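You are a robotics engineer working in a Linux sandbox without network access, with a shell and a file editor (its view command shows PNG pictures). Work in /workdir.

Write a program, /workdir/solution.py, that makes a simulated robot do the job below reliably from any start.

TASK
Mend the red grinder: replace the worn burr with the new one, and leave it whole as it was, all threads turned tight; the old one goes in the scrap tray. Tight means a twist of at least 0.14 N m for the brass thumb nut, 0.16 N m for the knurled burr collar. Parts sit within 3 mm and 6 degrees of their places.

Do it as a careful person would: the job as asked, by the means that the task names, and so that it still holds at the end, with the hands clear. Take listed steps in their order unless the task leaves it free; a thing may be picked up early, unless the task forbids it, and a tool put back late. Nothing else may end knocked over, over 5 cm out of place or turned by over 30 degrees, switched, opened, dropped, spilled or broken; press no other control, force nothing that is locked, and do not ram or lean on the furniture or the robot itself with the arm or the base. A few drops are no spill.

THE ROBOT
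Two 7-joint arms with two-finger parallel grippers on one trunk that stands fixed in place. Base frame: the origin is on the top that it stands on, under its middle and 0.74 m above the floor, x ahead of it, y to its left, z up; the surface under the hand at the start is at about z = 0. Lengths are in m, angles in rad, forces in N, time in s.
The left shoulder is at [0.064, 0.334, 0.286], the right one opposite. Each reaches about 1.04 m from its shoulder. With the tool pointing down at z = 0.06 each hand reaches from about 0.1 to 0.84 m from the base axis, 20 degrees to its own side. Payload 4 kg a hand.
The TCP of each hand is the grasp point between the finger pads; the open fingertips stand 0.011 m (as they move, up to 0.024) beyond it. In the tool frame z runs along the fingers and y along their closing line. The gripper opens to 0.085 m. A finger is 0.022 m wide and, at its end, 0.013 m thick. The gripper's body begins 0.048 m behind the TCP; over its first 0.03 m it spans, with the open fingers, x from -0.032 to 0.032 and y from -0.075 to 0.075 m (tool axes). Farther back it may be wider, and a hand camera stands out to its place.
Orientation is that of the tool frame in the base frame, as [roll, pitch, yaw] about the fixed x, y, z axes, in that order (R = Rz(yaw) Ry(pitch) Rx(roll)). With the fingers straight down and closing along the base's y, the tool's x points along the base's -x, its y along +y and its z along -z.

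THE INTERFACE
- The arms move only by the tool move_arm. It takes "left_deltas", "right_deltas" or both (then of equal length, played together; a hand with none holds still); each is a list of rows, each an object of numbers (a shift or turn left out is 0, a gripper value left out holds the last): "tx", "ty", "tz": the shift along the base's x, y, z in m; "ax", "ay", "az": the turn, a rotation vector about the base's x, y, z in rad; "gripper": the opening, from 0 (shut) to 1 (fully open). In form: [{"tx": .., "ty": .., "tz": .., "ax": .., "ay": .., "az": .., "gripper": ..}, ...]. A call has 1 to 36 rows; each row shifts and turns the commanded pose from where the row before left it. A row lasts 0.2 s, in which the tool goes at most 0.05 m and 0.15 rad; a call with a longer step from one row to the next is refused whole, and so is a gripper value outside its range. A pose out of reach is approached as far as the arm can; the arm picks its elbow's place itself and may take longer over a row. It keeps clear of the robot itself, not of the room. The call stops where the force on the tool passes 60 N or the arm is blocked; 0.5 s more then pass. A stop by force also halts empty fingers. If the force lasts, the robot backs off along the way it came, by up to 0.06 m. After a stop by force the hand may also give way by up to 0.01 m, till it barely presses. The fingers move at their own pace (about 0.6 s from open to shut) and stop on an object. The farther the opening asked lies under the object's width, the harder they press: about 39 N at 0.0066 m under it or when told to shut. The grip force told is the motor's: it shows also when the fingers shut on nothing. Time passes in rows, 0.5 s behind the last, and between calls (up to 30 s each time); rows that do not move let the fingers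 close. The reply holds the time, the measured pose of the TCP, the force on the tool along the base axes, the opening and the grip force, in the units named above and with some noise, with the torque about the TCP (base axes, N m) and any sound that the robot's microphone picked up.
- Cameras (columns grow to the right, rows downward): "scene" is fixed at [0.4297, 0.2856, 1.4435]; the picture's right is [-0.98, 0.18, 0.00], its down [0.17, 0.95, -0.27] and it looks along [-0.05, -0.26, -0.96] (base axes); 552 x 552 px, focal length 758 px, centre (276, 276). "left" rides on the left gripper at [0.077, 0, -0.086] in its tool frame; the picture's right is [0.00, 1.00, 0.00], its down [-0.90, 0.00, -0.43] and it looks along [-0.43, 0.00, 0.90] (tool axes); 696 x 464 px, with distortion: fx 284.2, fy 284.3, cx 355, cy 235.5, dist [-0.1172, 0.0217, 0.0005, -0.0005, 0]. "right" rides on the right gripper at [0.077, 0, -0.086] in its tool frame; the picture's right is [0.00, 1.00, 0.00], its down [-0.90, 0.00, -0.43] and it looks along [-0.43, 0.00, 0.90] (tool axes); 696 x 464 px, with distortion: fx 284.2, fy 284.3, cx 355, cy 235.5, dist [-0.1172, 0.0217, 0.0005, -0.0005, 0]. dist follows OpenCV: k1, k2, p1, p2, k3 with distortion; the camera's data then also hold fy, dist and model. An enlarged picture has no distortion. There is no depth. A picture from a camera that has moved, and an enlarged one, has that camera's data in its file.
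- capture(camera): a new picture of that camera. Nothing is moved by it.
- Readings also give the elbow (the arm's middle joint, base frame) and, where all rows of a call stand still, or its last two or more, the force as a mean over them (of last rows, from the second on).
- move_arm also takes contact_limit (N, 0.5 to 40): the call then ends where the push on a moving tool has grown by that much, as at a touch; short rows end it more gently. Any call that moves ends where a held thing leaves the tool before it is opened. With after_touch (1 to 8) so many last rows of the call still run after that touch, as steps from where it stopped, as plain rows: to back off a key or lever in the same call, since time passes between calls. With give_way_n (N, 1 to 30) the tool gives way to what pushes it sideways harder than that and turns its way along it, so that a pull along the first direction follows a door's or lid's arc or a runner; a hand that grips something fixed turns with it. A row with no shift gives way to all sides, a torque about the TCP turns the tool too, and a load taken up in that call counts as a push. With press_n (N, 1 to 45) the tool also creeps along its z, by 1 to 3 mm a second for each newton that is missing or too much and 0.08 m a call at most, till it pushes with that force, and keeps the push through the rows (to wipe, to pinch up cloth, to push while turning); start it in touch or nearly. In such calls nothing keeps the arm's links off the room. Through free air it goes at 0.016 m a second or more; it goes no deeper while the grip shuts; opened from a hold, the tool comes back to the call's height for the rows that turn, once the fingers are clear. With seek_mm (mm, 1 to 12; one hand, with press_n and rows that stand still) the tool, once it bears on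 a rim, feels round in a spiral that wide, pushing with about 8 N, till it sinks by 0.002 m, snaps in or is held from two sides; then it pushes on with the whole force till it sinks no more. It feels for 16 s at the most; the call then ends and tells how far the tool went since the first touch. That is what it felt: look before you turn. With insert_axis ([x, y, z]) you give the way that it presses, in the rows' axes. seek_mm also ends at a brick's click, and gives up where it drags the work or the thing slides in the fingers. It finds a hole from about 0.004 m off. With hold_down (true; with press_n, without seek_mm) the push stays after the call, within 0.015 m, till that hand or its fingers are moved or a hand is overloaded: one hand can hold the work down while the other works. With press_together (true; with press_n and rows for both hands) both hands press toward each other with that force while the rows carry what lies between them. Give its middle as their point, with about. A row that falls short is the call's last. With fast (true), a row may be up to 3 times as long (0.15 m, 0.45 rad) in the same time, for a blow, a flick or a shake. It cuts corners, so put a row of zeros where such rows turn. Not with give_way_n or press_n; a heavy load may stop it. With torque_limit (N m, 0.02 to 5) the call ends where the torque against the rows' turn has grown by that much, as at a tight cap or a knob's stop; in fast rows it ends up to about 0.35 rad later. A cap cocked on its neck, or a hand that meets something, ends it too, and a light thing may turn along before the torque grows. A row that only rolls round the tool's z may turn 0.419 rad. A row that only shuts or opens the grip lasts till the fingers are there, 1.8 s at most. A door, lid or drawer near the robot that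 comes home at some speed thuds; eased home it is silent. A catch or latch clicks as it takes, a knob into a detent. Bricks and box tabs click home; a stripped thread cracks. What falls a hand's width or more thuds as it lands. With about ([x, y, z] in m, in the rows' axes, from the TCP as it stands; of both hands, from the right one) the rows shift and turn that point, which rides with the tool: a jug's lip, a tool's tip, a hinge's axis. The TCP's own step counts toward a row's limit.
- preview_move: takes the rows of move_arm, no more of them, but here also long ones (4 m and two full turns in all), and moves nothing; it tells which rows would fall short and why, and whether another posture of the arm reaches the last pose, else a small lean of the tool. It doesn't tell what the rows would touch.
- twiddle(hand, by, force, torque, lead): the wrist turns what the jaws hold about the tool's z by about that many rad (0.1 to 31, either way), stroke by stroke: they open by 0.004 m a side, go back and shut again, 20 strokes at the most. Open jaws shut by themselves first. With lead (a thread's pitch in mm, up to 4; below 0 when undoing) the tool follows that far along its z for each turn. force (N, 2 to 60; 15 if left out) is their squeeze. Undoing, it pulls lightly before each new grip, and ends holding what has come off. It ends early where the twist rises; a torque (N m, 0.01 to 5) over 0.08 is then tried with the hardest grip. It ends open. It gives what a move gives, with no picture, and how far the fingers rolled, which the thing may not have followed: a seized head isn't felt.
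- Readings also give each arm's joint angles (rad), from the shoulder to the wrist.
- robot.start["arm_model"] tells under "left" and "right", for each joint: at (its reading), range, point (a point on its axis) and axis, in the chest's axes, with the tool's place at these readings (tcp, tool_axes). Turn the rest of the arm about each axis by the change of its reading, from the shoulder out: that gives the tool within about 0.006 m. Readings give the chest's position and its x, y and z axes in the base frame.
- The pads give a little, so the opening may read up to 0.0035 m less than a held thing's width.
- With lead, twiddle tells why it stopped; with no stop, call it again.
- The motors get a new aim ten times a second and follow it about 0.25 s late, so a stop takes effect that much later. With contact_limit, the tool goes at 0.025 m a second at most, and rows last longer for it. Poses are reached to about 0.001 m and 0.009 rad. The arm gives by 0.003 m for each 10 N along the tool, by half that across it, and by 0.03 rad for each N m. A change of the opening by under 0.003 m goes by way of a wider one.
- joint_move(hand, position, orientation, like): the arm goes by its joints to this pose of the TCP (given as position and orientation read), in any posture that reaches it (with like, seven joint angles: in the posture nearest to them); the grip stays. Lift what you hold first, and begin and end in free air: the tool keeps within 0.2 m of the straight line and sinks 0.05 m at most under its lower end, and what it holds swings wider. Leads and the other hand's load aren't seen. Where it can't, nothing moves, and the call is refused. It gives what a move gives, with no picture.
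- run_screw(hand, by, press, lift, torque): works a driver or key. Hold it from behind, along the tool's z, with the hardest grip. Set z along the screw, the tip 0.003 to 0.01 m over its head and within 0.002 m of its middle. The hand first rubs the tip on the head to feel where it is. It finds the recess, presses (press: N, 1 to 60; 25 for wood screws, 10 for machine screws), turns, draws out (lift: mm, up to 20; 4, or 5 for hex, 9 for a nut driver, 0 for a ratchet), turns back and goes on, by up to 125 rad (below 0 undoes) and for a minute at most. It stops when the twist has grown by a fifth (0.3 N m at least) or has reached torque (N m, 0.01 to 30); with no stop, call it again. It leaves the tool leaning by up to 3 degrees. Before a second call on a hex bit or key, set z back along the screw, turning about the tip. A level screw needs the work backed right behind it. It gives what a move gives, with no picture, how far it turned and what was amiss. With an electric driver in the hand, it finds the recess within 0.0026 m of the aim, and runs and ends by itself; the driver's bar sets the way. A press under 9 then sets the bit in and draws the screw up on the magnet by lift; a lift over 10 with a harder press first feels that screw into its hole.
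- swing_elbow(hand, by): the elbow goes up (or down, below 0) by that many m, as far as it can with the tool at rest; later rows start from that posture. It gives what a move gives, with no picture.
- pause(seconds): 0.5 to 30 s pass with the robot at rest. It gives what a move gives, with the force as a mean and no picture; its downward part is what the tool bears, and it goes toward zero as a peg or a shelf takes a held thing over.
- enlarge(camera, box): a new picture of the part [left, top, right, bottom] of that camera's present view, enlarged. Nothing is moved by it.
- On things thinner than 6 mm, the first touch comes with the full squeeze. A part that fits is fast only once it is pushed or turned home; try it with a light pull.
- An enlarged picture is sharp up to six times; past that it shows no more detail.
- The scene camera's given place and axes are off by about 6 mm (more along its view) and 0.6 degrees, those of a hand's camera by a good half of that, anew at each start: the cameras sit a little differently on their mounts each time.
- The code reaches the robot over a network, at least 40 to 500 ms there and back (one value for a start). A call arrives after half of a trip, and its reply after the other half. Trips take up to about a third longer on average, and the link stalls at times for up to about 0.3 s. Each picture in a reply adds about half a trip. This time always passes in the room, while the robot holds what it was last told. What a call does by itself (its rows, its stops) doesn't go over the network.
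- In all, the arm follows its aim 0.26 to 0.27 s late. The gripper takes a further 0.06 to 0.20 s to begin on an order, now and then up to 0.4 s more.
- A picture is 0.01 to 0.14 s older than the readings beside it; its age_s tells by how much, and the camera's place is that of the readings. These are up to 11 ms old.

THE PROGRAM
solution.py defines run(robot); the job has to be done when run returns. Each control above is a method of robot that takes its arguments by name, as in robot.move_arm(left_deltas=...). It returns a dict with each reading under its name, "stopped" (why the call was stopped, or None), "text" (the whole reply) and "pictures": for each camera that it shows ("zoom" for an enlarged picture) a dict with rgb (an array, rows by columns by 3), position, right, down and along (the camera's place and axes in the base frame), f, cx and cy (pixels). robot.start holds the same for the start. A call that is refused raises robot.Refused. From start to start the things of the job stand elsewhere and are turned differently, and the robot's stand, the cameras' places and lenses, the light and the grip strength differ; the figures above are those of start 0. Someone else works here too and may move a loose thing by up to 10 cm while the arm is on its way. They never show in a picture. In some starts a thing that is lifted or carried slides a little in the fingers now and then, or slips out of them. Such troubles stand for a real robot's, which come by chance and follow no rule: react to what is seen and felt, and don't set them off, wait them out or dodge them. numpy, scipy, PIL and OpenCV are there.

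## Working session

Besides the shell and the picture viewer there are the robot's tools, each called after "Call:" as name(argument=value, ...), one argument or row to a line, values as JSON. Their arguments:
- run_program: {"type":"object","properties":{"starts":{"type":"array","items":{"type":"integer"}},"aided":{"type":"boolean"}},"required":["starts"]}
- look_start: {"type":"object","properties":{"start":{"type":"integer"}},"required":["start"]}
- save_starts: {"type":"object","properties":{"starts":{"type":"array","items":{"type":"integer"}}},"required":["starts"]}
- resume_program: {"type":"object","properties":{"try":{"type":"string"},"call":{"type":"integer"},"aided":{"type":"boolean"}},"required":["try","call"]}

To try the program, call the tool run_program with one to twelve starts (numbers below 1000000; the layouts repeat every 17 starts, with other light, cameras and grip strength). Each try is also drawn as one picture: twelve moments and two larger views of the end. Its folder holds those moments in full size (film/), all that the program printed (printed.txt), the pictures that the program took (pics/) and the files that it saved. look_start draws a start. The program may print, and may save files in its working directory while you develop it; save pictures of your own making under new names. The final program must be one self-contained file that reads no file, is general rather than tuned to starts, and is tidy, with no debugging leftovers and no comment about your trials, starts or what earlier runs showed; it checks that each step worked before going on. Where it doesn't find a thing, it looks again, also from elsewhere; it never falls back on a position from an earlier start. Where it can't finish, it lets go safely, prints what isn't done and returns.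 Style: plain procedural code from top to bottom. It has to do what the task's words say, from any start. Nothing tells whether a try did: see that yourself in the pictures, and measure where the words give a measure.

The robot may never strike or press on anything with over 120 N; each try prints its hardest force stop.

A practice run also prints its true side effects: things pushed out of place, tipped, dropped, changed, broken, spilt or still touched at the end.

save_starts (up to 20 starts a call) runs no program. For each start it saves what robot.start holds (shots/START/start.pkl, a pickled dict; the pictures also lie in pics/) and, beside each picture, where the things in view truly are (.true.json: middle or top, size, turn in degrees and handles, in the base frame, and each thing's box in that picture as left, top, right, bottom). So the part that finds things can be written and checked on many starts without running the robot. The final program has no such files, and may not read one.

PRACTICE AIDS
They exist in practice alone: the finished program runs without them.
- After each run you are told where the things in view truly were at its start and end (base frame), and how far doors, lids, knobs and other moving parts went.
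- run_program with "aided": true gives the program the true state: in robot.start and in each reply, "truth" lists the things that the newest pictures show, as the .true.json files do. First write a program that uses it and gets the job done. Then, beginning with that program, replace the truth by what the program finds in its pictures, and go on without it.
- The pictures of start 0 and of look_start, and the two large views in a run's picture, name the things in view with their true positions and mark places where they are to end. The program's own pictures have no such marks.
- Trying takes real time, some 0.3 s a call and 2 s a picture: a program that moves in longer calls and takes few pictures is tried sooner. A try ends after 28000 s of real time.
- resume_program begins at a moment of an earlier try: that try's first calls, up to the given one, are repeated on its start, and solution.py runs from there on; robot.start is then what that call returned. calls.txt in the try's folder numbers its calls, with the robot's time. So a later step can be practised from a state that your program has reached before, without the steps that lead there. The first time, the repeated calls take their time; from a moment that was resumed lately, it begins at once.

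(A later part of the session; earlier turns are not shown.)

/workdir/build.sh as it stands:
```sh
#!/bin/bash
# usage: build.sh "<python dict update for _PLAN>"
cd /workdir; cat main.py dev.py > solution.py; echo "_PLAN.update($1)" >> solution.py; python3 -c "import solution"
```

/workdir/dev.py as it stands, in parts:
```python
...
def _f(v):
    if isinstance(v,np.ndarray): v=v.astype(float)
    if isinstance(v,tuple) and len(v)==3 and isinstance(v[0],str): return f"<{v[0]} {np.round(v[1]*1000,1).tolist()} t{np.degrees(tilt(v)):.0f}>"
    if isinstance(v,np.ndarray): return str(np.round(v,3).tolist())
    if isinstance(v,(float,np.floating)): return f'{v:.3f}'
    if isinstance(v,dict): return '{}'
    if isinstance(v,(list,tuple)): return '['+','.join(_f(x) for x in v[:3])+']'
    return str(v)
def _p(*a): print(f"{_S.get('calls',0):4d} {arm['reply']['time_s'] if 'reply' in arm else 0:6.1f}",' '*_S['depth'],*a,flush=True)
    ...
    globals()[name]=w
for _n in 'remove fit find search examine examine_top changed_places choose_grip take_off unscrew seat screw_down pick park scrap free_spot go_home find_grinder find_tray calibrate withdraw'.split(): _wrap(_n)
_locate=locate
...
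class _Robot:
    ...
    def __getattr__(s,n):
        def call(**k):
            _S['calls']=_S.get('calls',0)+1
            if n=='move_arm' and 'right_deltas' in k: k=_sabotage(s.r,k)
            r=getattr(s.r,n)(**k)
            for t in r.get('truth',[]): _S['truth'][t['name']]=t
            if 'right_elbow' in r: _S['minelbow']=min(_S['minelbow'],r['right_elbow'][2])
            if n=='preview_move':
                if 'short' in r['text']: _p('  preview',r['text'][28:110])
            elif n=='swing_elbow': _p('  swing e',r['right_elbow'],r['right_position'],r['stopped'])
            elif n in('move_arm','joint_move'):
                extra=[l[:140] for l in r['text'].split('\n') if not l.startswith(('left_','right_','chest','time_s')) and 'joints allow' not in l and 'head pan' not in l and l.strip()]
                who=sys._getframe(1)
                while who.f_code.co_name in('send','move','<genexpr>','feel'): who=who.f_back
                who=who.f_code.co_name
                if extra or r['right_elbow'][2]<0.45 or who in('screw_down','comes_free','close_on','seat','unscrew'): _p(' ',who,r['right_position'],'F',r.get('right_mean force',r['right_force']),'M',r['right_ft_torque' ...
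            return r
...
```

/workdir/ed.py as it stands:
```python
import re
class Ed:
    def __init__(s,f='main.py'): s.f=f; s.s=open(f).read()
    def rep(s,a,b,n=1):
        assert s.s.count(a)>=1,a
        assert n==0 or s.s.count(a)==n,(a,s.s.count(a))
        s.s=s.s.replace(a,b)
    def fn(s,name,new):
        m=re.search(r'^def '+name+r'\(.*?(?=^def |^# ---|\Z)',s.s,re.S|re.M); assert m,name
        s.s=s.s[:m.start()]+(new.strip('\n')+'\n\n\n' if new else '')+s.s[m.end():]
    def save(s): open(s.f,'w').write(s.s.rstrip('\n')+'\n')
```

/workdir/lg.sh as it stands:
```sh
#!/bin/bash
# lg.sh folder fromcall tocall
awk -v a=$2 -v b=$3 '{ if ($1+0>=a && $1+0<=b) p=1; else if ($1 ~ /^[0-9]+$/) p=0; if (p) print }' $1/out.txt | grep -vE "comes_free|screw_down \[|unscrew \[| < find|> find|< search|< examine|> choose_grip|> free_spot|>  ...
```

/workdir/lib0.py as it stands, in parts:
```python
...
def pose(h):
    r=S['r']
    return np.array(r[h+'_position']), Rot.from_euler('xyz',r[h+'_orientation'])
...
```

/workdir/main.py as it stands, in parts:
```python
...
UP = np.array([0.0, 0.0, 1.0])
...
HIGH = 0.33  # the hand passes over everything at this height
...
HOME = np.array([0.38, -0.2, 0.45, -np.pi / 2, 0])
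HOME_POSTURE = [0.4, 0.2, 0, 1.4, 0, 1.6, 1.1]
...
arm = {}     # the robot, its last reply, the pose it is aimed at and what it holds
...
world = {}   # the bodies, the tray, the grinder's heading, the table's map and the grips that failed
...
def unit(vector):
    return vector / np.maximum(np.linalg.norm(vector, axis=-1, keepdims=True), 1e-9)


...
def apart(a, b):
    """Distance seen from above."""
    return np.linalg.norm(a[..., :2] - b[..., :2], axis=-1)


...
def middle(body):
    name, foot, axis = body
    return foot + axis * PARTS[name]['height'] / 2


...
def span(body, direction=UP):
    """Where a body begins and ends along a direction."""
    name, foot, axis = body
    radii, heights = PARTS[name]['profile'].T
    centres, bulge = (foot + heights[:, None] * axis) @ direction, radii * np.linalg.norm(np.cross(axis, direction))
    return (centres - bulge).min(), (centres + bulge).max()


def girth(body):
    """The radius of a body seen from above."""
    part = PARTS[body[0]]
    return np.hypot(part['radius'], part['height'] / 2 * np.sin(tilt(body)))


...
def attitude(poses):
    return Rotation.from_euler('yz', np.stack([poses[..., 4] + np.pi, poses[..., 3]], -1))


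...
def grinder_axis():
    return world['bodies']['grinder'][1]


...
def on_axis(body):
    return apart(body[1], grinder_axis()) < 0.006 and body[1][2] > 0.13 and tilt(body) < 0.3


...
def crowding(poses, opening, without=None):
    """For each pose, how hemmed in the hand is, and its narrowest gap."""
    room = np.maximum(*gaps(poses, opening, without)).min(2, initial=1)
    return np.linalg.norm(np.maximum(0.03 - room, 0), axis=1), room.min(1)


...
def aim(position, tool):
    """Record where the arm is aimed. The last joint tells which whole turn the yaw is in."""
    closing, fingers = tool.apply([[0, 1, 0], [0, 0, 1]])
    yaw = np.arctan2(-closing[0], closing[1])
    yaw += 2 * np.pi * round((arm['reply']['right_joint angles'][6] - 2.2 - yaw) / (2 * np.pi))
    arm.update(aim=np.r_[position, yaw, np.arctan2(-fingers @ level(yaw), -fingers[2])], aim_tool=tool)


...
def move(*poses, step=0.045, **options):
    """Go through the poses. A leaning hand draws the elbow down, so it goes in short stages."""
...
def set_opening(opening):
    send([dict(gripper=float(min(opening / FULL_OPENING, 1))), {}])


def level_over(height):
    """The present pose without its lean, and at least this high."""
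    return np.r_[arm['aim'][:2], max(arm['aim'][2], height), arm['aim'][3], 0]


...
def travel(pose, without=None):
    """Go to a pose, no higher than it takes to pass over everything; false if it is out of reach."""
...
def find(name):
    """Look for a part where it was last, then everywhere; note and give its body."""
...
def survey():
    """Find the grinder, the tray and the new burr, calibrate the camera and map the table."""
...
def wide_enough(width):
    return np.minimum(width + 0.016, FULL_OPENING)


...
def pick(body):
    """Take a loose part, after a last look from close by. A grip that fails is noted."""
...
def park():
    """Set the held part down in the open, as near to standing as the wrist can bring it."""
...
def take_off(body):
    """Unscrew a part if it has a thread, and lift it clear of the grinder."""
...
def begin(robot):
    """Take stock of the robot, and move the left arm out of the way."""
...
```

```bash
cd /workdir && head -12 runs/025_start40/printed.txt; awk '$1>=620 && $1<=696' runs/023_start40/out.txt | grep "j7" | sed -E 's/ +/ /g; s/the commanded pose.*//; s/hardest press.*//; s/F \[[^]]*\] M [-0-9.]+ o [0-9.]+//' | cut -c1-250
```

```text
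  up [0.32, -0.2, 0.46, -0.0, -0.0] [0.782, -0.045, 0.295, 1.401, 0.012, 1.782, 2.656] [0.0495, -0.3469, 0.7042]
  home [0.38, -0.2, 0.45, -1.57, -0.0] [0.365, 0.086, -0.023, 1.312, 0.003, 1.745, 1.187] [0.0926, -0.3198, 0.7064]
start [0.3, 0.08, 0.45, -1.57, -0.0] [0.894, 0.447, -0.298, 0.838, 0.131, 1.873, 0.438] [0.176, -0.1943, 0.6673]
True [0.38, -0.18, 0.13, -2.4, -0.0] [0.426, 0.358, -0.007, 2.086, 0.005, 0.696, 0.302] [0.1984, -0.2745, 0.6815]
  up [0.38, -0.18, 0.4, -0.9, -0.0] [0.161, 0.096, -0.309, 1.463, 0.028, 1.588, 1.772] [0.0995, -0.329, 0.7031]
  home [0.38, -0.2, 0.45, -1.57, -0.0] [0.267, 0.093, -0.131, 1.304, 0.012, 1.749, 1.178] [0.0992, -0.3239, 0.7037]
False [0.38, -0.18, 0.17, -0.9, 0.01] [0.332, 0.29, -0.115, 2.028, 0.033, 0.824, 1.773] [0.176, -0.2965, 0.6909]
True [0.39, -0.19, 0.05, -0.9, 0.84] [-0.251, 0.944, -0.257, 1.765, -0.443, 1.086, 2.62] [0.3897, -0.42, 0.5354]
True [0.38, -0.18, 0.21, -0.9, 0.0] [0.323, 0.223, -0.129, 1.946, 0.037, 0.974, 1.773] [0.1505, -0.3079, 0.696]
True [0.53, -0.1, 0.04, -1.5, -0.66] [0.852, 1.094, 0.241, 1.161, 0.321, 1.325, 0.805] [0.3097, -0.0536, 0.4741]
True [0.53, -0.11, 0.13, -2.4, -0.0] [0.56, 0.667, 0.211, 1.511, -0.159, 0.983, 0.436] [0.2839, -0.1936, 0.6168]
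True [0.53, -0.11, 0.13, -0.9, -0.0] [0.326, 0.677, -0.182, 1.496, 0.141, 0.983, 1.695] [0.3105, -0.2513, 0.6146]
 620 1336.4 set_opening [0.5232, -0.1326, 0.07]  j7 -0.272 e 0.5864 
 621 1338.2 set_opening [0.5232, -0.1326, 0.07]  j7 -0.272 e 0.5864 
 622 1339.4 travel [0.4653, -0.1149, 0.1891]  j7 -1.061 e 0.6644 
 623 1341.4 travel [0.391, -0.093, 0.3315]  j7 -1.422 e 0.6923 
 624 1343.2 travel [0.3456, -0.0817, 0.4187]  j7 -1.431 e 0.7011 
 626 1344.9 travel [0.3449, -0.0816, 0.4196]  j7 -2.937 e 0.7009 
 628 1349.6 travel [0.3445, -0.0831, 0.4183]  j7 -3.063 e 0.586 right hand out of reach, approached as far as the arm can: row 9 (row 9: joint 6, 7 at its end (1 is at the shoulder); short by 0.002 m and 
 630 1353.6 go_home [0.3802, -0.1999, 0.4493]  j7 -1.593 e 0.6884 
 631 1357.0 travel [0.3534, -0.111, 0.4272]  j7 -3.056 e 0.5936 right hand out of reach, approached as far as the arm can: row 15 (row 15: joint 6, 7 at its end (1 is at the shoulder); short by 0.004 m an 
 632 1360.8 travel [0.3016, 0.081, 0.4498]  j7 -2.155 e 0.624 
 635 1364.6 travel [0.5797, -0.1088, 0.1304]  j7 -2.143 e 0.4924 
 640 1373.8 travel [0.5801, -0.1097, 0.1303]  j7 -1.03 e 0.5806 
 644 1379.6 set_opening [0.58, -0.1097, 0.1301]  j7 -1.031 e 0.5806 
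 645 1386.6 travel [0.5923, -0.116, 0.0988]  j7 -0.674 e 0.5027 
 647 1389.5 travel [0.5919, -0.1146, 0.07]  j7 -0.654 e 0.4883 
 649 1391.7 settle [0.5925, -0.1172, 0.0683]  j7 -0.651 e 0.49 
 651 1392.9 pick [0.5924, -0.1171, 0.0684]  j7 -0.651 e 0.49 
 652 1394.5 close_on [0.5934, -0.1176, 0.0278]  j7 -0.623 e 0.4656 
 653 1397.1 settle [0.5927, -0.1176, 0.0287]  j7 -0.621 e 0.4693 
 654 1398.3 settle [0.5916, -0.1168, 0.0281]  j7 -0.621 e 0.4693 
 655 1399.5 settle [0.5916, -0.1169, 0.028]  j7 -0.621 e 0.4693 
 656 1400.7 settle [0.5931, -0.1172, 0.0287]  j7 -0.623 e 0.4664 
 657 1401.9 set_opening [0.5931, -0.1171, 0.0286]  j7 -0.623 e 0.4664 
 658 1403.5 pick [0.5935, -0.1165, 0.0499]  j7 -0.635 e 0.4779 
 659 1405.3 travel [0.5835, -0.1121, 0.1712]  j7 -0.934 e 0.586 
 660 1407.4 travel [0.5798, -0.1093, 0.2118]  j7 -1.059 e 0.6051 
 665 1408.6 travel [0.5605, -0.1089, 0.1497]  j7 -1.473 e 0.5433 
 666 1412.3 travel [0.5337, -0.1097, 0.1023]  j7 -2.046 e 0.4141 
 668 1415.8 travel [0.534, -0.1098, 0.073]  j7 -2.175 e 0.4266 
 670 1418.3 set_down [0.5336, -0.109, 0.0281]  j7 -2.115 e 0.3827 
 671 1424.2 set_opening [0.5336, -0.109, 0.0281]  j7 -2.115 e 0.3827 
 672 1425.8 back_off [0.5338, -0.1077, 0.0882]  j7 -2.079 e 0.4104 
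 675 1428.8 travel [0.5324, -0.1163, 0.1128]  j7 -2.258 e 0.5226 
 676 1431.7 travel [0.5311, -0.1197, 0.131]  j7 -2.304 e 0.5807 
 679 1434.1 set_opening [0.5312, -0.1198, 0.1309]  j7 -2.304 e 0.5812 
 680 1438.1 travel [0.5329, -0.116, 0.0593]  j7 -2.243 e 0.5439 
 681 1439.7 settle [0.5333, -0.1141, 0.0617]  j7 -2.248 e 0.547 
 683 1440.8 pick [0.5324, -0.1135, 0.0615]  j7 -2.25 e 0.5476 
 684 1442.5 close_on [0.5332, -0.1127, 0.0272]  j7 -2.218 e 0.5279 
 685 1444.9 settle [0.5326, -0.1143, 0.0271]  j7 -2.213 e 0.5273 
 686 1446.1 set_opening [0.5326, -0.1143, 0.027]  j7 -2.213 e 0.5273 
 687 1447.7 pick [0.5322, -0.1144, 0.0477]  j7 -2.229 e 0.5384 
 688 1449.4 travel [0.343, -0.0857, 0.2532]  j7 -1.11 e 0.6951 
 691 1453.7 seat [0.3441, -0.0868, 0.2158]  j7 -1.075 e 0.6885 
 692 1457.6 settle [0.3432, -0.0858, 0.2162]  j7 -1.077 e 0.6899 
 693 1458.8 settle [0.3429, -0.0867, 0.2153]  j7 -1.077 e 0.6903 
 694 1459.9 seat [0.3425, -0.0864, 0.209]  j7 -1.07 e 0.6901 
 696 1462.3 screw_down [0.343, -0.087, 0.2087]  j7 -3.065 e 0.3753 right hand out of reach, approached as far as the arm can: row 9 (row 9: joint 6, 7 at its end (1 is at the shoulder); short by 0.001 m and 
```

```bash
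cd /workdir && ./lg.sh runs/023_start40 36 150 170 | grep -vE " settle | set_opening " | head -70; for d in runs/0{19,20,22,23}_start*; do echo "$d: $(grep -E '^DROP|slipped' $d/out.txt | awk '/^DROP/{d=1; gsub(/at \[.*, /,"z"); sub(/\].*/,""); printf "%s; ", $0; next} {if(!d) printf "NAT %s %s; ", $2,$3; d=0}')"; done
```

```text
36 see_axis #15 0.73 <grinder [342.8, -86.8, 0.1] t0>
37 examine_axis #16 0.90 <funnel [343.0, -86.8, 194.9] t0> err [0.0, 0.2, -0.1] t0
37 > take_off <funnel [343.0, -86.8, 194.9] t0>
40 close_on [0.3417, -0.0865, 0.2434] F [0.3, -0.5, 0.8] o 0.0762 e 0.6972
43 > park
44 < free_spot [[0.47, -0.2, 0.0],-2.400]
45 travel [0.4288, -0.1643, 0.2431] F [0.8, 0.2, 0.2] o 0.0 e 0.6901 heard: thud stopped in row 8 (right hand): the held thing left the tool; 
The funnel slipped out of the fingers.
49 examine_axis #17 0.14 <funnel [344.0, -86.0, 191.1] t1> err [-199.6, 247.2, 191.1] t0
49 > search funnel
49 > examine_top funnel
54 examine_top #19 0.19 <funnel [333.1, -89.8, 189.8] t90> err [-189.5, 261.3, 161.9] t0
54 > changed_places funnel
63 < changed_places [[0.525, -0.32, 0.0]]
67 examine #24 0.82 <funnel [544.2, -332.5, 0.0] t0> err [0.2, 0.5, 0.0] t0
67 > remove collar
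70 see_axis #25 0.71 <grinder [343.3, -86.7, -0.1] t0>
71 examine_axis #26 0.80 <collar [343.2, -86.7, 139.7] t0> err [0.2, 0.2, -0.3] t0
71 > take_off <collar [343.2, -86.7, 139.7] t0>
74 close_on [0.3424, -0.0865, 0.1943] F [0.4, 0.0, 0.9] o 0.0761 e 0.6895
77 > unscrew collar 0.195
101 < unscrew True
102 > park
103 < free_spot [[0.35, -0.26, 0.0],-2.400]
DROP collar at [0.3461, -0.1604, 0.2397] call 105
The collar slipped out of the fingers.
109 examine_axis #27 0.13 <collar [343.3, -85.1, 138.8] t1> err [-11.3, 320.8, 138.8] t0
109 > search collar
109 > examine_top collar
113 examine_top #29 0.17 <collar [334.0, -86.9, 163.6] t38> err [-1.5, 310.9, 156.7] t0
113 > changed_places collar
123 < changed_places [[0.343, -0.373, 0.0], [0.505, -0.3, 0.0]]
126 examine #34 0.79 <collar [353.9, -405.6, 0.0] t0> err [-0.1, 0.4, 0.0] t0
126 > remove nut
129 see_axis #35 0.70 <grinder [343.0, -86.7, 0.1] t0>
130 examine_axis #36 0.86 <nut [343.1, -86.5, 175.4] t1> err [0.1, 0.4, -0.1] t0
130 > take_off <nut [343.1, -86.5, 175.4] t1>
133 close_on [0.3447, -0.0866, 0.2029] F [-0.3, 0.3, 1.2] o 0.0365 e 0.6856
136 > unscrew nut 0.202
runs/019_start17: NAT funnel slipped; DROP collar z0.1308; DROP nut z0.1021; NAT nut slipped; 
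runs/019_start18: NAT collar slipped; DROP worn burr z0.152; DROP collar z0.2102; DROP funnel z0.2742; NAT funnel slipped; NAT funnel slipped; 
runs/019_start19: DROP collar z0.2605; 
runs/019_start20: DROP funnel z0.0672; DROP nut z0.1011; NAT nut slipped; 
runs/019_start21: DROP funnel z0.1494; DROP collar z0.1713; DROP worn burr z0.0831; 
runs/019_start22: DROP funnel z0.17; DROP nut z0.18; DROP worn burr z0.2241; 
runs/019_start23: DROP collar z0.0771; DROP worn burr z0.2238; DROP nut z0.2104; 
runs/019_start24: DROP funnel z0.0681; DROP collar z0.2091; 
runs/019_start25: DROP funnel z0.1074; DROP worn burr z0.0826; DROP new burr z0.1949; 
runs/019_start26: DROP collar z0.2091; DROP nut z0.2245; 
runs/019_start27: DROP funnel z0.1504; DROP worn burr z0.1515; DROP new burr z0.1636; DROP nut z0.1855; 
runs/019_start28: DROP collar z0.1028; DROP new burr z0.1036; DROP funnel z0.2693; 
runs/020_start17: DROP worn burr z0.072; NAT nut slipped; NAT nut slipped; DROP collar z0.1309; 
runs/020_start19: DROP collar z0.2925; 
runs/020_start20: DROP funnel z0.0932; DROP nut z0.1018; 
runs/020_start22: DROP funnel z0.1802; DROP nut z0.1797; DROP worn burr z0.2549; NAT nut slipped; 
runs/020_start29: DROP funnel z0.2991; DROP collar z0.2917; DROP nut z0.171; DROP worn burr z0.1966; 
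runs/020_start30: DROP funnel z0.2182; DROP worn burr z0.2115; DROP new burr z0.0997; NAT funnel slipped; 
runs/020_start31: DROP funnel z0.1336; DROP collar z0.2927; 
runs/020_start32: DROP funnel z0.2185; DROP collar z0.2925; DROP nut z0.1496; DROP worn burr z0.2099; 
runs/020_start33: DROP funnel z0.0947; DROP collar z0.1308; DROP nut z0.1101; DROP worn burr z0.1866; 
runs/020_start34: DROP funnel z0.2984; DROP collar z0.289; 
runs/020_start35: DROP nut z0.1518; DROP worn burr z0.2017; 
runs/020_start36: DROP collar z0.1359; 
runs/022_start29: DROP funnel z0.2993; NAT collar slipped; DROP collar z0.2923; DROP nut z0.17; DROP worn burr z0.195; 
runs/022_start31: DROP funnel z0.1348; DROP collar z0.2917; 
runs/022_start37: DROP new burr z0.2551; NAT new burr; 
runs/022_start38: DROP funnel z0.2987; DROP new burr z0.1277; DROP nut z0.1301; NAT nut slipped; NAT nut slipped; 
runs/022_start39: DROP funnel z0.1787; DROP collar z0.1299; DROP nut z0.2117; DROP new burr z0.0979; 
runs/022_start40: DROP collar z0.2398; DROP worn burr z0.2089; DROP new burr z0.2559; NAT new burr; NAT new burr; DROP nut z0.2377; 
runs/022_start41: DROP collar z0.2393; DROP worn burr z0.1104; DROP new burr z0.098; DROP nut z0.1206; 
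runs/022_start42: DROP worn burr z0.2062; DROP nut z0.2102; DROP funnel z0.2378; 
runs/022_start43: NAT funnel slipped; DROP worn burr z0.1916; DROP new burr z0.2153; DROP nut z0.1001; DROP collar z0.2917; 
runs/022_start44: DROP funnel z0.2607; DROP worn burr z0.2143; DROP new burr z0.256; DROP nut z0.1189; 
runs/022_start45: DROP collar z0.1304; DROP worn burr z0.235; DROP funnel z0.2389; 
runs/022_start46: DROP funnel z0.2989; DROP nut z0.1013; DROP worn burr z0.1104; DROP collar z0.1298; 
runs/023_start38: DROP funnel z0.3; NAT nut slipped; DROP worn burr z0.1486; DROP new burr z0.2081; DROP collar z0.2497; 
runs/023_start40: NAT funnel slipped; DROP collar z0.2397; DROP worn burr z0.2087; DROP new burr z0.254; NAT new burr; DROP nut z0.2463; NAT nut slipped; NAT nut slipped; 
runs/023_start42: DROP worn burr z0.2056; DROP nut z0.2116; 
runs/023_start47: DROP nut z0.1013; DROP collar z0.2913; 
runs/023_start48: DROP funnel z0.2987; DROP nut z0.2116; 
runs/023_start49: DROP funnel z0.1788; DROP worn burr z0.196; DROP new burr z0.1501; 
runs/023_start50: DROP collar z0.2752; DROP nut z0.1392; DROP worn burr z0.2036; DROP new burr z0.2561; 
runs/023_start51: DROP worn burr z0.25; DROP new burr z0.098; DROP collar z0.1311; 
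```

```bash
cd /workdir && ./lg.sh runs/023_start50 90 725 150 | grep -vE " settle | set_opening | travel \[.*[0-9] $| pick \[|back_off|swing|examine #.* 0\.[0-4]|close_on.*[0-9] $|> pick|choose_grip|free_spot" | head -150
```

```text
90 < unscrew True
91 > park
DROP collar at [0.4186, -0.0475, 0.2752] call 94
The collar slipped out of the fingers.
98 examine_axis #19 0.13 <collar [407.9, -111.0, 138.8] t2> err [-112.1, -117.7, 141.8] t90
98 > search collar
98 > examine_top collar
103 examine_top #21 0.16 <collar [399.6, -73.9, 253.3] t153> err [-113.6, -95.0, 194.0] t90
103 > changed_places collar
115 < changed_places [[0.505, 0.007, 0.0], [0.585, -0.158, 0.0]]
118 examine #26 0.72 <collar [551.4, 10.0, 29.9] t91> err [-0.4, -0.6, -0.4] t90
121 examine #27 0.76 <collar [551.5, 10.0, 29.7] t90> err [-0.3, -0.6, -0.6] t90
126 pick #28 0.74 <collar [551.3, 10.2, 29.4] t90> err [-0.5, -0.6, -0.5] t90
128 close_on [0.5016, 0.0052, 0.0366] F [-0.2, 0.3, -0.1] o 0.0762 e 0.5884
137 > park
145 set_down [0.3093, -0.2608, 0.062] F [-0.2, 0.0, -3.0] o 0.0592 e 0.5573 TOUCH25 
153 > search collar
153 > changed_places collar
163 < changed_places [[0.298, -0.228, 0.0], [0.585, -0.158, 0.0]]
166 > remove nut
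169 see_axis #35 0.71 <grinder [407.5, -111.6, 0.0] t0>
170 examine_axis #36 0.83 <nut [407.6, -111.5, 176.1] t0> err [-0.4, 0.5, 0.6] t0
170 > take_off <nut [407.6, -111.5, 176.1] t0>
174 close_on [0.407, -0.1123, 0.2037] F [0.7, 0.3, -1.0] o 0.0365 e 0.6742
179 > unscrew nut 0.202
242 < unscrew True
243 > park
DROP nut at [0.4091, -0.0151, 0.1392] call 246
The nut slipped out of the fingers.
250 examine_axis #37 0.24 <nut [407.1, -112.7, 175.0] t1> err [-5.9, -84.6, 174.5] t0
250 > search nut
250 > examine_top nut
254 examine_top #39 0.29 <nut [443.1, -107.3, 170.4] t72> err [37.1, -80.8, 164.7] t0
254 > changed_places nut
265 < changed_places [[0.585, -0.175, 0.0], [0.258, -0.213, 0.0], [0.413, -0.015, 0.0], [-0.15, -0.223, 0.0], [0.33, -0.26, 0.0], [0.498, -0.32, 0.0],
275 > remove worn burr
277 see_axis #47 0.73 <grinder [406.6, -112.7, -0.1] t0>
278 examine_axis #48 0.89 <worn burr [406.9, -113.1, 151.7] t0> err [-0.1, -0.1, -0.3] t0
278 > take_off <worn burr [406.9, -113.1, 151.7] t0>
281 close_on [0.406, -0.1131, 0.1749] F [-0.6, 1.4, -0.1] o 0.0502 e 0.655
287 > scrap
DROP worn burr at [0.2757, 0.0387, 0.2036] call 289
The worn burr slipped out of the fingers.
291 > search worn burr
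291 > changed_places worn burr
301 < changed_places [[0.3, -0.008, 0.0], [0.583, -0.168, 0.0], [0.26, -0.205, 0.0], [0.285, 0.082, 0.0], [-0.15, -0.218, 0.0]]
308 pick #54 0.91 <worn burr [301.6, -10.9, 0.0] t0> err [-0.4, 0.2, 0.0] t0
310 close_on [0.3002, -0.0127, 0.0225] F [-0.2, -0.3, -0.8] o 0.0497 e 0.5558
316 > scrap
322 set_down [0.1889, 0.135, 0.0278] F [-0.3, 0.1, -0.4] o 0.0341 e 0.5505 TOUCH25 
328 > fit new burr
332 > search new burr
332 > changed_places new burr
342 < changed_places [[0.583, -0.168, 0.0], [0.26, -0.208, 0.0], [0.285, 0.082, 0.0], [-0.15, -0.218, 0.0]]
360 examine #66 0.72 <new burr [285.1, 73.4, 4.0] t0> err [1.2, 1.4, 4.0] t0
367 pick #68 0.88 <new burr [284.1, 72.2, -0.2] t0> err [0.1, 0.3, -0.2] t0
369 close_on [0.2844, 0.0729, 0.0231] F [0.1, -0.1, -0.3] o 0.05 e 0.5926
375 > seat new burr
DROP new burr at [0.395, -0.0978, 0.2561] call 377
The new burr slipped out of the fingers.
381 examine_axis #69 0.23 <new burr [408.2, -112.5, 159.9] t1> err [132.2, -214.7, 157.9] t115
381 > search new burr
381 > examine_top new burr
386 examine_top #71 0.18 <new burr [410.9, -105.6, 161.8] t94> err [143.5, -199.2, 146.9] t115
386 > changed_places new burr
395 < changed_places [[0.585, -0.165, 0.0], [0.26, -0.208, 0.0], [0.29, 0.097, 0.0]]
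419 pick #81 0.63 <new burr [281.8, 111.1, 19.0] t115> err [-0.6, 0.2, 0.0] t115
421 close_on [0.2866, 0.0952, 0.0269] F [0.3, -0.3, 0.0] o 0.0488 e 0.5337
427 > park
432 travel [0.4442, 0.0577, 0.0727] F [0.3, 0.1, -0.9] o 0.0238 e 0.4363
435 set_down [0.4451, 0.0574, 0.0274] F [0.3, -0.2, 0.2] o 0.0238 e 0.4162 TOUCH25 
443 examine #82 0.73 <new burr [427.0, 66.4, 18.9] t114> err [0.1, -0.5, -0.1] t114
446 examine #83 0.69 <new burr [427.0, 66.4, 18.9] t114> err [0.2, -0.5, -0.1] t114
450 pick #84 0.78 <new burr [426.9, 66.4, 18.8] t114> err [-0.0, -0.5, -0.1] t114
452 close_on [0.4259, 0.0644, 0.0274] F [0.6, -0.2, -0.2] o 0.0497 e 0.5561
456 > park
462 set_down [0.3579, 0.0757, 0.028] F [-0.4, 0.8, 0.6] o 0.0325 e 0.5775 TOUCH25 
467 examine #85 0.66 <new burr [360.9, 74.0, 18.9] t114> err [0.1, -0.1, -0.0] t114
470 examine #86 0.74 <new burr [360.8, 73.9, 18.6] t114> err [0.1, -0.2, -0.3] t114
476 pick #87 0.76 <new burr [360.9, 73.9, 18.6] t114> err [0.1, -0.2, -0.4] t114
478 close_on [0.3503, 0.0797, 0.0251] F [0.7, 0.1, 0.7] o 0.05 e 0.4968
483 > park
488 set_down [0.1985, -0.0728, 0.0252] F [0.5, 0.0, -0.8] o 0.0328 e 0.5246 TOUCH24 
499 pick #89 0.80 <new burr [190.1, -80.1, 0.0] t0> err [0.1, -0.1, 0.0] t0
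501 close_on [0.1907, -0.0824, 0.0233] F [0.1, 0.3, 0.2] o 0.0499 e 0.6416
504 > seat new burr
506 see_held #90 0.84 <new burr [406.3, -111.7, 226.3] t0> err [0.3, 0.3, 0.3] t0
507 see_axis #91 0.71 <grinder [406.9, -112.7, 0.0] t0>
508 seat [0.4066, -0.1112, 0.2114] F [0.8, -0.1, -0.1] o 0.0328 e 0.6761
511 seat [0.4075, -0.1123, 0.1929] F [-1.5, 0.9, -0.7] o 0.0328 e 0.6733 TOUCH16 
512 see_held #92 0.80 <new burr [407.1, -112.7, 169.5] t0> err [0.2, 0.4, 0.5] t0
513 seat [0.4068, -0.1127, 0.1754] F [-1.8, 0.05, 3.53] o 0.0328 e 0.6712 the right tool went since the first touch: [-0.0007, -0.0004, 0.0001] stoppe
514 see_held #93 0.77 <new burr [407.0, -112.8, 152.5] t0> err [-0.1, 0.1, 0.5] t1
514 < seat True
518 see_axis #94 0.70 <grinder [406.7, -112.6, 0.2] t0>
519 examine_axis #95 0.79 <new burr [407.1, -112.8, 153.0] t0> err [0.1, 0.2, 1.0] t0
519 > fit nut
527 examine #97 0.81 <nut [412.5, -28.0, -0.1] t1> err [-0.5, -0.0, -0.6] t0
537 pick #98 0.72 <nut [412.5, -28.5, 0.0] t0> err [-0.5, -0.5, -0.5] t0
539 close_on [0.4161, -0.0182, 0.028] F [0.9, 0.5, 0.1] o 0.0372 e 0.4532
547 > park
559 set_down [0.448, 0.0319, 0.0283] F [-0.2, -0.2, 0.8] o 0.0204 e 0.4628 TOUCH25 
572 pick #100 0.83 <nut [451.3, 21.4, 0.0] t1> err [0.2, -0.6, -0.5] t0
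574 close_on [0.4522, 0.0215, 0.0254] F [0.4, -1.2, -0.1] o 0.0363 e 0.5653
579 > seat nut
581 see_held #101 0.86 <nut [405.7, -113.7, 225.2] t0> err [0.7, -0.7, -0.3] t0
582 see_axis #102 0.66 <grinder [407.1, -112.7, -0.3] t0>
583 seat [0.4067, -0.1124, 0.2144] F [-0.3, -0.2, 0.3] o 0.0209 e 0.6776
584 seat [0.4068, -0.1127, 0.2073] F [0.3, 0.2, -0.1] o 0.0203 e 0.6741 TOUCH7 
585 see_held #103 0.82 <nut [406.3, -112.1, 182.5] t0> err [-0.6, 0.8, 0.0] t0
585 < seat True
585 > screw_down nut
643 < screw_down True
646 see_axis #104 0.67 <grinder [405.8, -113.1, 0.0] t0>
647 examine_axis #105 0.81 <nut [405.9, -113.2, 176.3] t0> err [-0.2, -0.1, 0.8] t0
647 > fit collar
655 pick #107 0.82 <collar [310.4, -218.2, 0.1] t0> err [-0.6, -0.3, 0.1] t0
657 close_on [0.3098, -0.2181, 0.0542] F [0.1, 0.2, -0.3] o 0.0767 e 0.5272
660 > seat collar
663 see_held #108 0.78 <collar [405.0, -112.7, 230.6] t0> err [0.1, 0.2, -0.4] t0
664 see_axis #109 0.65 <grinder [406.2, -113.3, -0.1] t0>
665 seat [0.405, -0.1146, 0.2125] F [-0.1, -0.9, -2.2] o 0.0598 e 0.5052
668 seat [0.4062, -0.1131, 0.198] F [0.4, -0.2, -2.6] o 0.0598 e 0.4946 TOUCH11 
669 see_held #110 0.75 <collar [405.9, -113.1, 142.7] t0> err [0.0, -0.1, -0.3] t0
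669 < seat True
669 > screw_down collar
691 < screw_down True
693 see_axis #111 0.71 <grinder [405.7, -113.0, -0.0] t0>
694 examine_axis #112 0.80 <collar [405.7, -112.9, 140.0] t0> err [-0.2, 0.0, -0.0] t0
694 > fit funnel
698 examine #113 0.80 <funnel [628.9, -180.5, -0.0] t0> err [-0.0, -0.3, -0.0] t0
702 pick #114 0.85 <funnel [629.0, -180.2, -0.1] t0> err [0.0, -0.2, -0.1] t0
704 close_on [0.6283, -0.1816, 0.0478] F [-0.3, 0.2, -0.4] o 0.0757 e 0.5328
707 > seat funnel
709 see_held #115 0.81 <funnel [405.5, -112.7, 246.4] t0> err [-0.5, 0.3, -0.6] t0
710 see_axis #116 0.69 <grinder [406.0, -113.0, -0.1] t0>
711 seat [0.4052, -0.1125, 0.2567] F [-0.3, -1.5, -1.3] o 0.059 e 0.6874
714 seat [0.4059, -0.1125, 0.2427] F [-1.2, -0.4, 0.5] o 0.059 e 0.6826 TOUCH12 
715 see_held #117 0.82 <funnel [406.0, -112.9, 194.9] t0> err [-0.0, 0.1, -0.1] t0
715 < seat True
719 see_axis #118 0.74 <grinder [405.4, -112.9, -0.1] t0>
720 examine_axis #119 0.91 <funnel [405.7, -112.8, 194.9] t0> err [-0.3, 0.3, -0.1] t0
720 > remove worn burr
The grinder is mended, and the worn burr is in the scrap tray.
723 > withdraw
725 END minelbow 0.4162 wall 2085 mount [1.625, 1.516, 3.454, -0.835, -8.272, 4.205] bias [-0.036, -0.773, 0.0] [76.722, -0.021, -86.17] heading 348.0
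```

```bash
cd /workdir && python3 - <<'E'
from ed import Ed
e=Ed()
e.rep("""HOME_POSTURE = [0.4, 0.2, 0, 1.4, 0, 1.6, 1.1]
""","""HOME_POSTURE = [0.4, 0.2, 0, 1.4, 0, 1.6, 1.1]
POINTING = np.array([0.665, -0.08, 0.74, -2.74, 1.5])  # as at home, but with the wrist nearly straight
UPPER_ARM, FOREARM, HAND = 0.421, 0.314, 0.31
""")
e.rep('''def note(reply):''','''def flip_risk(poses):
    """How near each pose comes to a straight wrist, where the wrist may flip over."""
    fingers = attitude(poses).apply(UP)
    way = poses[:, :3] - HAND * fingers - arm['shoulder']
    length, outward = np.linalg.norm(way, axis=1), unit(way * [1, 1, 0])
    corner = np.arccos(np.clip((length ** 2 + FOREARM ** 2 - UPPER_ARM ** 2) / (2 * length * FOREARM), -1, 1))
    bend = np.arccos(-way[:, 2] / length) - corner - np.arctan2((fingers * outward).sum(1), -fingers[:, 2])
    return np.clip(0.3 - bend, 0, 0.4)


def flipped():
    return abs(arm['reply']['right_joint angles'][4]) > 1.8


def note(reply):''')
e.fn('go_up','''
def go_up():
    """Take the hand straight up, clear of everything, rolling it back if the wrist is near its stop."""
    if arm['aim'][2] < HIGH + 0.02:
        roll = arm['reply']['right_joint angles'][6]
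        move(arm['aim'] + [0, 0, 0.05, np.clip(roll, -2.7, 2.7) - roll, 0])
        move(level_over(HIGH + 0.07))
''')
e.fn('go_home','''
def by_joints(pose, posture):
    note(arm['robot'].joint_move(hand='right', position=pose[:3].tolist(), like=posture,
                                 orientation=attitude(pose).as_euler('xyz').tolist()))
    aim(arm['at'], arm['tool'])


def go_home():
    """Rise, and bring the arm into a posture that leaves the wrist free to roll both ways."""
    go_up()
    try:
        if flipped():
            by_joints(POINTING, arm['reply']['right_joint angles'])
            by_joints(POINTING, HOME_POSTURE)
        by_joints(HOME, HOME_POSTURE)
    except arm['robot'].Refused:
        move(HOME)
''')
e.rep('''    for attempt in range(2):
        start, opening''','''    for attempt in range(2):
        if attempt or flipped() and abs(arm['aim'][4]) < 0.1:
            go_home()
        start, opening''')
e.rep('''            return True
        if not attempt:
            go_home()
    return False''','''            return True
    return False''')
e.rep("start['arm_model']['right']['point'][0]","start['arm_model']['right']['point'][1]")
e.rep('''        wrists = poses[:, :3] + attitude(poses).apply([0, 0, -0.31])
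        cost += crowding(poses, wide_enough(arm['reply']['right_opening']))[0]
        cost += 0.3 * np.maximum(0.3 - apart(wrists, arm['shoulder']), 0)
''','''        cost += crowding(poses, wide_enough(arm['reply']['right_opening']))[0] + 0.2 * flip_risk(poses)
''')
e.rep('''    for failed in world['failed']:''','''    cost += 0.2 * flip_risk(poses)
    for failed in world['failed']:''')
e.rep('''    while turned < part['thread'] + 8 and not tight:''','''    while turned < part['thread'] + 8 and not tight and apart(arm['at'], grinder_axis()) < 0.006:''')
e.rep('''def put_away(body):''','''def take(body):
    """Take a part off the grinder or the table; if a taller one stands in the way, move that instead."""
    if on_axis(body):
        return take_off(body)
    for other in list(world['bodies'].values()):
        close = apart(middle(other), middle(body)) < girth(other) + girth(body) + 0.025
        if close and other[0] in ('funnel', 'collar') and span(body)[1] < span(other)[1] < 0.1:
            pick(find(other[0]))
            if arm['held']:
                return park()
    pick(body)


def put_away(body):''')
e.rep("take_off(body) if on_axis(body) else pick(body)","take(body)",2)
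e.save()
E
awk 'length>120' main.py; cat main.py > solution.py && cat >> solution.py <<'E'

def J(tag): print(tag,np.round(arm['aim'],2).tolist(),arm['reply']['right_joint angles'],arm['reply']['right_elbow'],arm['reply']['time_s'],flush=True)
_bj=by_joints
def by_joints(a,b):
    try: _bj(a,b)
    except arm['robot'].Refused as e:
        print('REFUSED',e); raise
    J('   bj')
def run(robot):
    begin(robot); survey(); J('start')
    set_opening(0.036)
    for sign,p in ((1,(0.55,-0.25,0.13,-2.4,0)),(-1,(0.3,0.1,0.42,-1.5,0)),(1,(0.25,-0.25,0.2,-0.6,0)),(-1,(0.55,-0.25,0.13,-4.6,0))):
        go_home()
        try:
            by_joints(POINTING,HOME_POSTURE)
            by_joints(POINTING,[0.4,0.1,0,1.3,3.0*sign,-0.25,2.4]); 
            by_joints(HOME,[0.4,0.1,0,1.3,3.0*sign,-1.7,-2.0])
        except robot.Refused: pass
        J('flipped')
        p=np.array(p,float)
        print(move(np.r_[p[:2],0.42,p[3:]],p), arm['reply']['stopped']); J('there')
        print(travel(np.array([0.343,-0.087,0.33,-0.55,0]))); J('back')
E
```

```text
(no output)
```

Call:
run_program(
  starts=[40],
  aided=true,
)

```text
start 40: the program ran to its end; ended at 279 s after 81 calls; force stops 0; side effects: none; picture: runs/026_start40/film.png
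truly, at the start (base frame, m): red grinder middle [0.366, -0.065, 0.093], turned 133.0 degrees; new burr middle [0.261, 0.046, 0.012], turned 61.0 degrees; bean funnel middle [0.343, -0.087, 0.223], turned 133.0 degrees; brass thumb nut middle [0.343, -0.087, 0.183], turned 133.0 degrees; knurled burr collar middle [0.343, -0.087, 0.173], turned 133.0 degrees; worn burr middle [0.343, -0.087, 0.164], turned 133.0 degrees; scrap top [0.18, 0.15, 0.004], turned -136.0 degrees
truly, at the end (base frame, m): red grinder middle [0.366, -0.065, 0.093], turned 133.0 degrees; new burr middle [0.261, 0.046, 0.012], turned 61.0 degrees; bean funnel middle [0.343, -0.087, 0.223], turned 133.0 degrees; brass thumb nut middle [0.343, -0.087, 0.183], turned 133.0 degrees; knurled burr collar middle [0.343, -0.087, 0.173], turned 133.0 degrees; worn burr middle [0.343, -0.087, 0.164], turned 133.0 degrees; scrap top [0.18, 0.15, 0.004], turned -136.0 degrees; scrap tray middle [0.18, 0.15, 0.014], turned -136.0 degrees
381, 1.848] [0.1217, -0.2994, 0.7011] 167.4
   bj [0.38, -0.2, 0.45, -1.57, 0.0] [0.377, 0.086, -0.002, 1.312, -0.003, 1.744, 1.19] [0.0952, -0.3238, 0.7062] 172.5
   bj [0.67, -0.08, 0.74, -2.74, 1.5] [0.833, 0.084, 0.52, 1.314, -0.356, 0.267, 0.309] [0.0891, -0.3076, 0.7047] 177.8
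   bj [0.67, -0.08, 0.74, -2.74, 1.5] [-0.199, 0.133, -0.689, 1.278, 0.342, 0.272, -0.251] [0.1096, -0.3464, 0.7043] 182.0
   bj [0.38, -0.2, 0.45, -1.57, 0.01] [1.243, 0.101, 0.998, 1.337, 3.051, -1.749, -1.833] [0.0828, -0.2896, 0.7056] 190.7
flipped [0.38, -0.2, 0.45, -1.57, 0.01] [1.243, 0.101, 0.998, 1.337, 3.051, -1.749, -1.833] [0.0828, -0.2896, 0.7056] 190.7
True None
there [0.25, -0.25, 0.2, -0.6, -0.0] [2.161, 0.358, 2.173, 2.363, 2.796, -1.012, -0.368] [-0.0153, -0.1954, 0.6786] 194.7
   bj [0.66, -0.08, 0.74, -2.74, 1.5] [1.531, 0.209, 1.48, 1.335, 2.087, -0.412, -2.323] [0.0744, -0.2361, 0.6961] 204.3
   bj [0.66, -0.08, 0.74, -2.74, 1.51] [0.782, 0.082, 0.456, 1.318, -0.311, 0.255, 0.272] [0.091, -0.3094, 0.7031] 212.9
   bj [0.38, -0.2, 0.45, -1.57, 0.0] [0.401, 0.086, 0.021, 1.312, -0.002, 1.745, 1.189] [0.0922, -0.3223, 0.705] 218.1
True
back [0.34, -0.09, 0.33, -0.55, -0.0] [0.538, 0.166, -0.202, 1.607, 0.038, 1.372, 1.845] [0.1223, -0.2994, 0.7024] 220.9
   bj [0.38, -0.2, 0.45, -1.57, 0.01] [0.372, 0.084, -0.007, 1.312, -0.003, 1.744, 1.196] [0.0952, -0.3204, 0.706] 226.0
   bj [0.67, -0.08, 0.74, -2.74, 1.5] [0.853, 0.086, 0.538, 1.311, -0.316, 0.272, 0.269] [0.0918, -0.3051, 0.7041] 231.2
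   bj [0.67, -0.08, 0.74, 3.54, 1.5] [-0.419, 0.18, -1.005, 1.281, -2.456, -0.3, 2.62] [0.1193, -0.3644, 0.6991] 238.9
   bj [0.38, -0.2, 0.45, -1.57, -0.0] [-0.145, 0.12, -0.628, 1.297, -3.067, -1.747, -2.033] [0.1053, -0.3428, 0.704] 253.4
flipped [0.38, -0.2, 0.45, -1.57, -0.0] [-0.145, 0.12, -0.628, 1.297, -3.067, -1.747, -2.033] [0.1053, -0.3428, 0.704] 253.4
False None
there [0.44, -0.22, 0.44, -2.71, -0.0] [0.01, 0.237, -0.377, 1.182, -3.051, -1.74, -3.072] [0.1586, -0.3357, 0.6949] 256.0
   bj [0.66, -0.08, 0.74, -2.74, 1.5] [0.171, 0.096, -0.236, 1.295, 0.016, 0.253, 0.01] [0.1015, -0.3272, 0.7057] 268.0
   bj [0.66, -0.08, 0.74, -2.73, 1.5] [0.829, 0.084, 0.513, 1.314, -0.351, 0.269, 0.307] [0.0892, -0.3062, 0.7063] 270.9
   bj [0.38, -0.2, 0.45, -1.57, -0.0] [0.37, 0.082, -0.014, 1.318, 0.002, 1.74, 1.183] [0.0938, -0.3217, 0.7046] 276.2
True
back [0.34, -0.09, 0.33, -0.55, -0.0] [0.511, 0.166, -0.241, 1.606, 0.045, 1.374, 1.84] [0.1218, -0.3004, 0.7023] 278.9
```

```bash
cd /workdir && cut -c1-260 runs/026_start40/printed.txt
```

```text
   bj [0.38, -0.2, 0.45, -1.57, -0.0] [0.382, 0.087, -0.002, 1.309, 0.002, 1.747, 1.19] [0.0936, -0.3188, 0.7064] 7.8
start [0.3, 0.08, 0.45, -1.57, -0.0] [0.895, 0.443, -0.297, 0.845, 0.133, 1.866, 0.438] [0.1739, -0.1936, 0.6661] 57.8
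   bj [0.38, -0.2, 0.45, -1.57, 0.01] [0.297, 0.086, -0.093, 1.311, 0.003, 1.744, 1.185] [0.096, -0.3292, 0.7025] 65.2
   bj [0.67, -0.08, 0.74, -2.74, 1.5] [0.787, 0.084, 0.463, 1.309, -0.291, 0.269, 0.253] [0.091, -0.3085, 0.7033] 70.4
   bj [0.66, -0.08, 0.74, -2.74, 1.5] [-0.208, 0.133, -0.7, 1.279, 0.344, 0.274, -0.25] [0.1087, -0.3478, 0.7016] 74.6
   bj [0.38, -0.2, 0.45, -1.57, 0.0] [1.262, 0.101, 1.018, 1.335, 3.053, -1.751, -1.834] [0.0827, -0.2858, 0.7014] 83.3
flipped [0.38, -0.2, 0.45, -1.57, 0.0] [1.262, 0.101, 1.018, 1.335, 3.053, -1.751, -1.834] [0.0827, -0.2858, 0.7014] 83.3
True None
there [0.55, -0.25, 0.13, -2.4, -0.0] [0.75, 0.824, 1.044, 1.613, 2.381, -1.166, -1.929] [0.2932, -0.1237, 0.5668] 86.9
   bj [0.66, -0.08, 0.74, -2.74, 1.5] [1.403, 0.133, 1.222, 1.333, 2.365, -0.323, -2.505] [0.0814, -0.2694, 0.7023] 95.2
   bj [0.66, -0.08, 0.74, -2.74, 1.5] [0.817, 0.084, 0.496, 1.312, -0.3, 0.269, 0.258] [0.0894, -0.3077, 0.7082] 104.4
   bj [0.38, -0.2, 0.45, -1.57, -0.0] [0.377, 0.08, -0.007, 1.318, 0.002, 1.738, 1.185] [0.0933, -0.3239, 0.7054] 109.6
True
back [0.34, -0.09, 0.33, -0.55, -0.0] [0.518, 0.173, -0.234, 1.606, 0.047, 1.377, 1.836] [0.125, -0.2996, 0.701] 112.4
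   bj [0.38, -0.2, 0.45, -1.57, -0.0] [0.353, 0.084, -0.037, 1.312, 0.005, 1.744, 1.182] [0.0948, -0.3221, 0.7045] 117.5
   bj [0.66, -0.08, 0.74, -2.74, 1.5] [0.841, 0.082, 0.524, 1.316, -0.333, 0.265, 0.29] [0.0869, -0.3049, 0.7057] 122.7
   bj [0.66, -0.08, 0.74, 3.54, 1.5] [-0.4, 0.175, -0.977, 1.279, -2.478, -0.298, 2.634] [0.1189, -0.3618, 0.7022] 130.4
   bj [0.38, -0.2, 0.45, -1.57, 0.0] [-0.162, 0.119, -0.644, 1.299, -3.067, -1.742, -2.03] [0.1051, -0.3441, 0.7037] 144.9
flipped [0.38, -0.2, 0.45, -1.57, 0.0] [-0.162, 0.119, -0.644, 1.299, -3.067, -1.742, -2.03] [0.1051, -0.3441, 0.7037] 144.9
True None
there [0.3, 0.1, 0.42, -7.78, -0.0] [0.726, 0.541, -0.75, 0.885, -2.773, -1.829, -2.808] [0.2243, -0.1941, 0.6477] 147.4
   bj [0.66, -0.08, 0.74, -2.74, 1.5] [0.164, 0.096, -0.25, 1.295, 0.052, 0.253, -0.031] [0.1017, -0.3299, 0.7041] 156.5
   bj [0.66, -0.08, 0.74, -2.74, 1.5] [0.798, 0.082, 0.471, 1.316, -0.29, 0.262, 0.246] [0.0939, -0.3075, 0.7084] 159.4
   bj [0.38, -0.2, 0.45, -1.57, -0.0] [0.408, 0.08, 0.028, 1.316, 0.0, 1.74, 1.189] [0.0954, -0.3212, 0.7063] 164.7
True
back [0.34, -0.09, 0.33, -0.55, -0.0] [0.541, 0.168, -0.199, 1.604, 0.035, 1.381, 1.848] [0.1217, -0.2994, 0.7011] 167.4
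   bj [0.38, -0.2, 0.45, -1.57, 0.0] [0.377, 0.086, -0.002, 1.312, -0.003, 1.744, 1.19] [0.0952, -0.3238, 0.7062] 172.5
   bj [0.67, -0.08, 0.74, -2.74, 1.5] [0.833, 0.084, 0.52, 1.314, -0.356, 0.267, 0.309] [0.0891, -0.3076, 0.7047] 177.8
   bj [0.67, -0.08, 0.74, -2.74, 1.5] [-0.199, 0.133, -0.689, 1.278, 0.342, 0.272, -0.251] [0.1096, -0.3464, 0.7043] 182.0
   bj [0.38, -0.2, 0.45, -1.57, 0.01] [1.243, 0.101, 0.998, 1.337, 3.051, -1.749, -1.833] [0.0828, -0.2896, 0.7056] 190.7
flipped [0.38, -0.2, 0.45, -1.57, 0.01] [1.243, 0.101, 0.998, 1.337, 3.051, -1.749, -1.833] [0.0828, -0.2896, 0.7056] 190.7
True None
there [0.25, -0.25, 0.2, -0.6, -0.0] [2.161, 0.358, 2.173, 2.363, 2.796, -1.012, -0.368] [-0.0153, -0.1954, 0.6786] 194.7
   bj [0.66, -0.08, 0.74, -2.74, 1.5] [1.531, 0.209, 1.48, 1.335, 2.087, -0.412, -2.323] [0.0744, -0.2361, 0.6961] 204.3
   bj [0.66, -0.08, 0.74, -2.74, 1.51] [0.782, 0.082, 0.456, 1.318, -0.311, 0.255, 0.272] [0.091, -0.3094, 0.7031] 212.9
   bj [0.38, -0.2, 0.45, -1.57, 0.0] [0.401, 0.086, 0.021, 1.312, -0.002, 1.745, 1.189] [0.0922, -0.3223, 0.705] 218.1
True
back [0.34, -0.09, 0.33, -0.55, -0.0] [0.538, 0.166, -0.202, 1.607, 0.038, 1.372, 1.845] [0.1223, -0.2994, 0.7024] 220.9
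   bj [0.38, -0.2, 0.45, -1.57, 0.01] [0.372, 0.084, -0.007, 1.312, -0.003, 1.744, 1.196] [0.0952, -0.3204, 0.706] 226.0
   bj [0.67, -0.08, 0.74, -2.74, 1.5] [0.853, 0.086, 0.538, 1.311, -0.316, 0.272, 0.269] [0.0918, -0.3051, 0.7041] 231.2
   bj [0.67, -0.08, 0.74, 3.54, 1.5] [-0.419, 0.18, -1.005, 1.281, -2.456, -0.3, 2.62] [0.1193, -0.3644, 0.6991] 238.9
   bj [0.38, -0.2, 0.45, -1.57, -0.0] [-0.145, 0.12, -0.628, 1.297, -3.067, -1.747, -2.033] [0.1053, -0.3428, 0.704] 253.4
flipped [0.38, -0.2, 0.45, -1.57, -0.0] [-0.145, 0.12, -0.628, 1.297, -3.067, -1.747, -2.033] [0.1053, -0.3428, 0.704] 253.4
False None
there [0.44, -0.22, 0.44, -2.71, -0.0] [0.01, 0.237, -0.377, 1.182, -3.051, -1.74, -3.072] [0.1586, -0.3357, 0.6949] 256.0
   bj [0.66, -0.08, 0.74, -2.74, 1.5] [0.171, 0.096, -0.236, 1.295, 0.016, 0.253, 0.01] [0.1015, -0.3272, 0.7057] 268.0
   bj [0.66, -0.08, 0.74, -2.73, 1.5] [0.829, 0.084, 0.513, 1.314, -0.351, 0.269, 0.307] [0.0892, -0.3062, 0.7063] 270.9
   bj [0.38, -0.2, 0.45, -1.57, -0.0] [0.37, 0.082, -0.014, 1.318, 0.002, 1.74, 1.183] [0.0938, -0.3217, 0.7046] 276.2
True
back [0.34, -0.09, 0.33, -0.55, -0.0] [0.511, 0.166, -0.241, 1.606, 0.045, 1.374, 1.84] [0.1218, -0.3004, 0.7023] 278.9
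```

```bash
cd /workdir && python3 - <<'E'
from ed import Ed
e=Ed()
e.rep("""The last joint tells which whole turn the yaw is in.""","""The wrist's two rolling joints tell which whole turn the yaw is in.""")
e.rep("""    yaw += 2 * np.pi * round((arm['reply']['right_joint angles'][6] - 2.2 - yaw) / (2 * np.pi))""",
"""    yaw += 2 * np.pi * round((sum(arm['reply']['right_joint angles'][4::2]) - 2.2 - yaw) / (2 * np.pi))""")
e.save()
d=Ed('dev.py')
d.rep("'j7',r['right_joint angles'][6],'e'","'j7',r['right_joint angles'][6],'j5',r['right_joint angles'][4],'e'")
d.rep("go_home find_grinder","go_home by_joints find_grinder")
d.rep("if 'right_elbow' in r:","if 'right_joint angles' in r and abs(r['right_joint angles'][4])>1.3: _p('  WRIST',r['right_joint angles'],_f(arm['aim']))\n            if 'right_elbow' in r:")
d.save()
E
awk 'length>120' main.py; sed -i 's/s\/ j7 \[-0-9.\]+\/\//s\/ j7 [-0-9.]+ j5 [-0-9.]+\/\//' lg.sh; ./build.sh "p=0.45,most=4,each=1"
```

```text
(no output)
```

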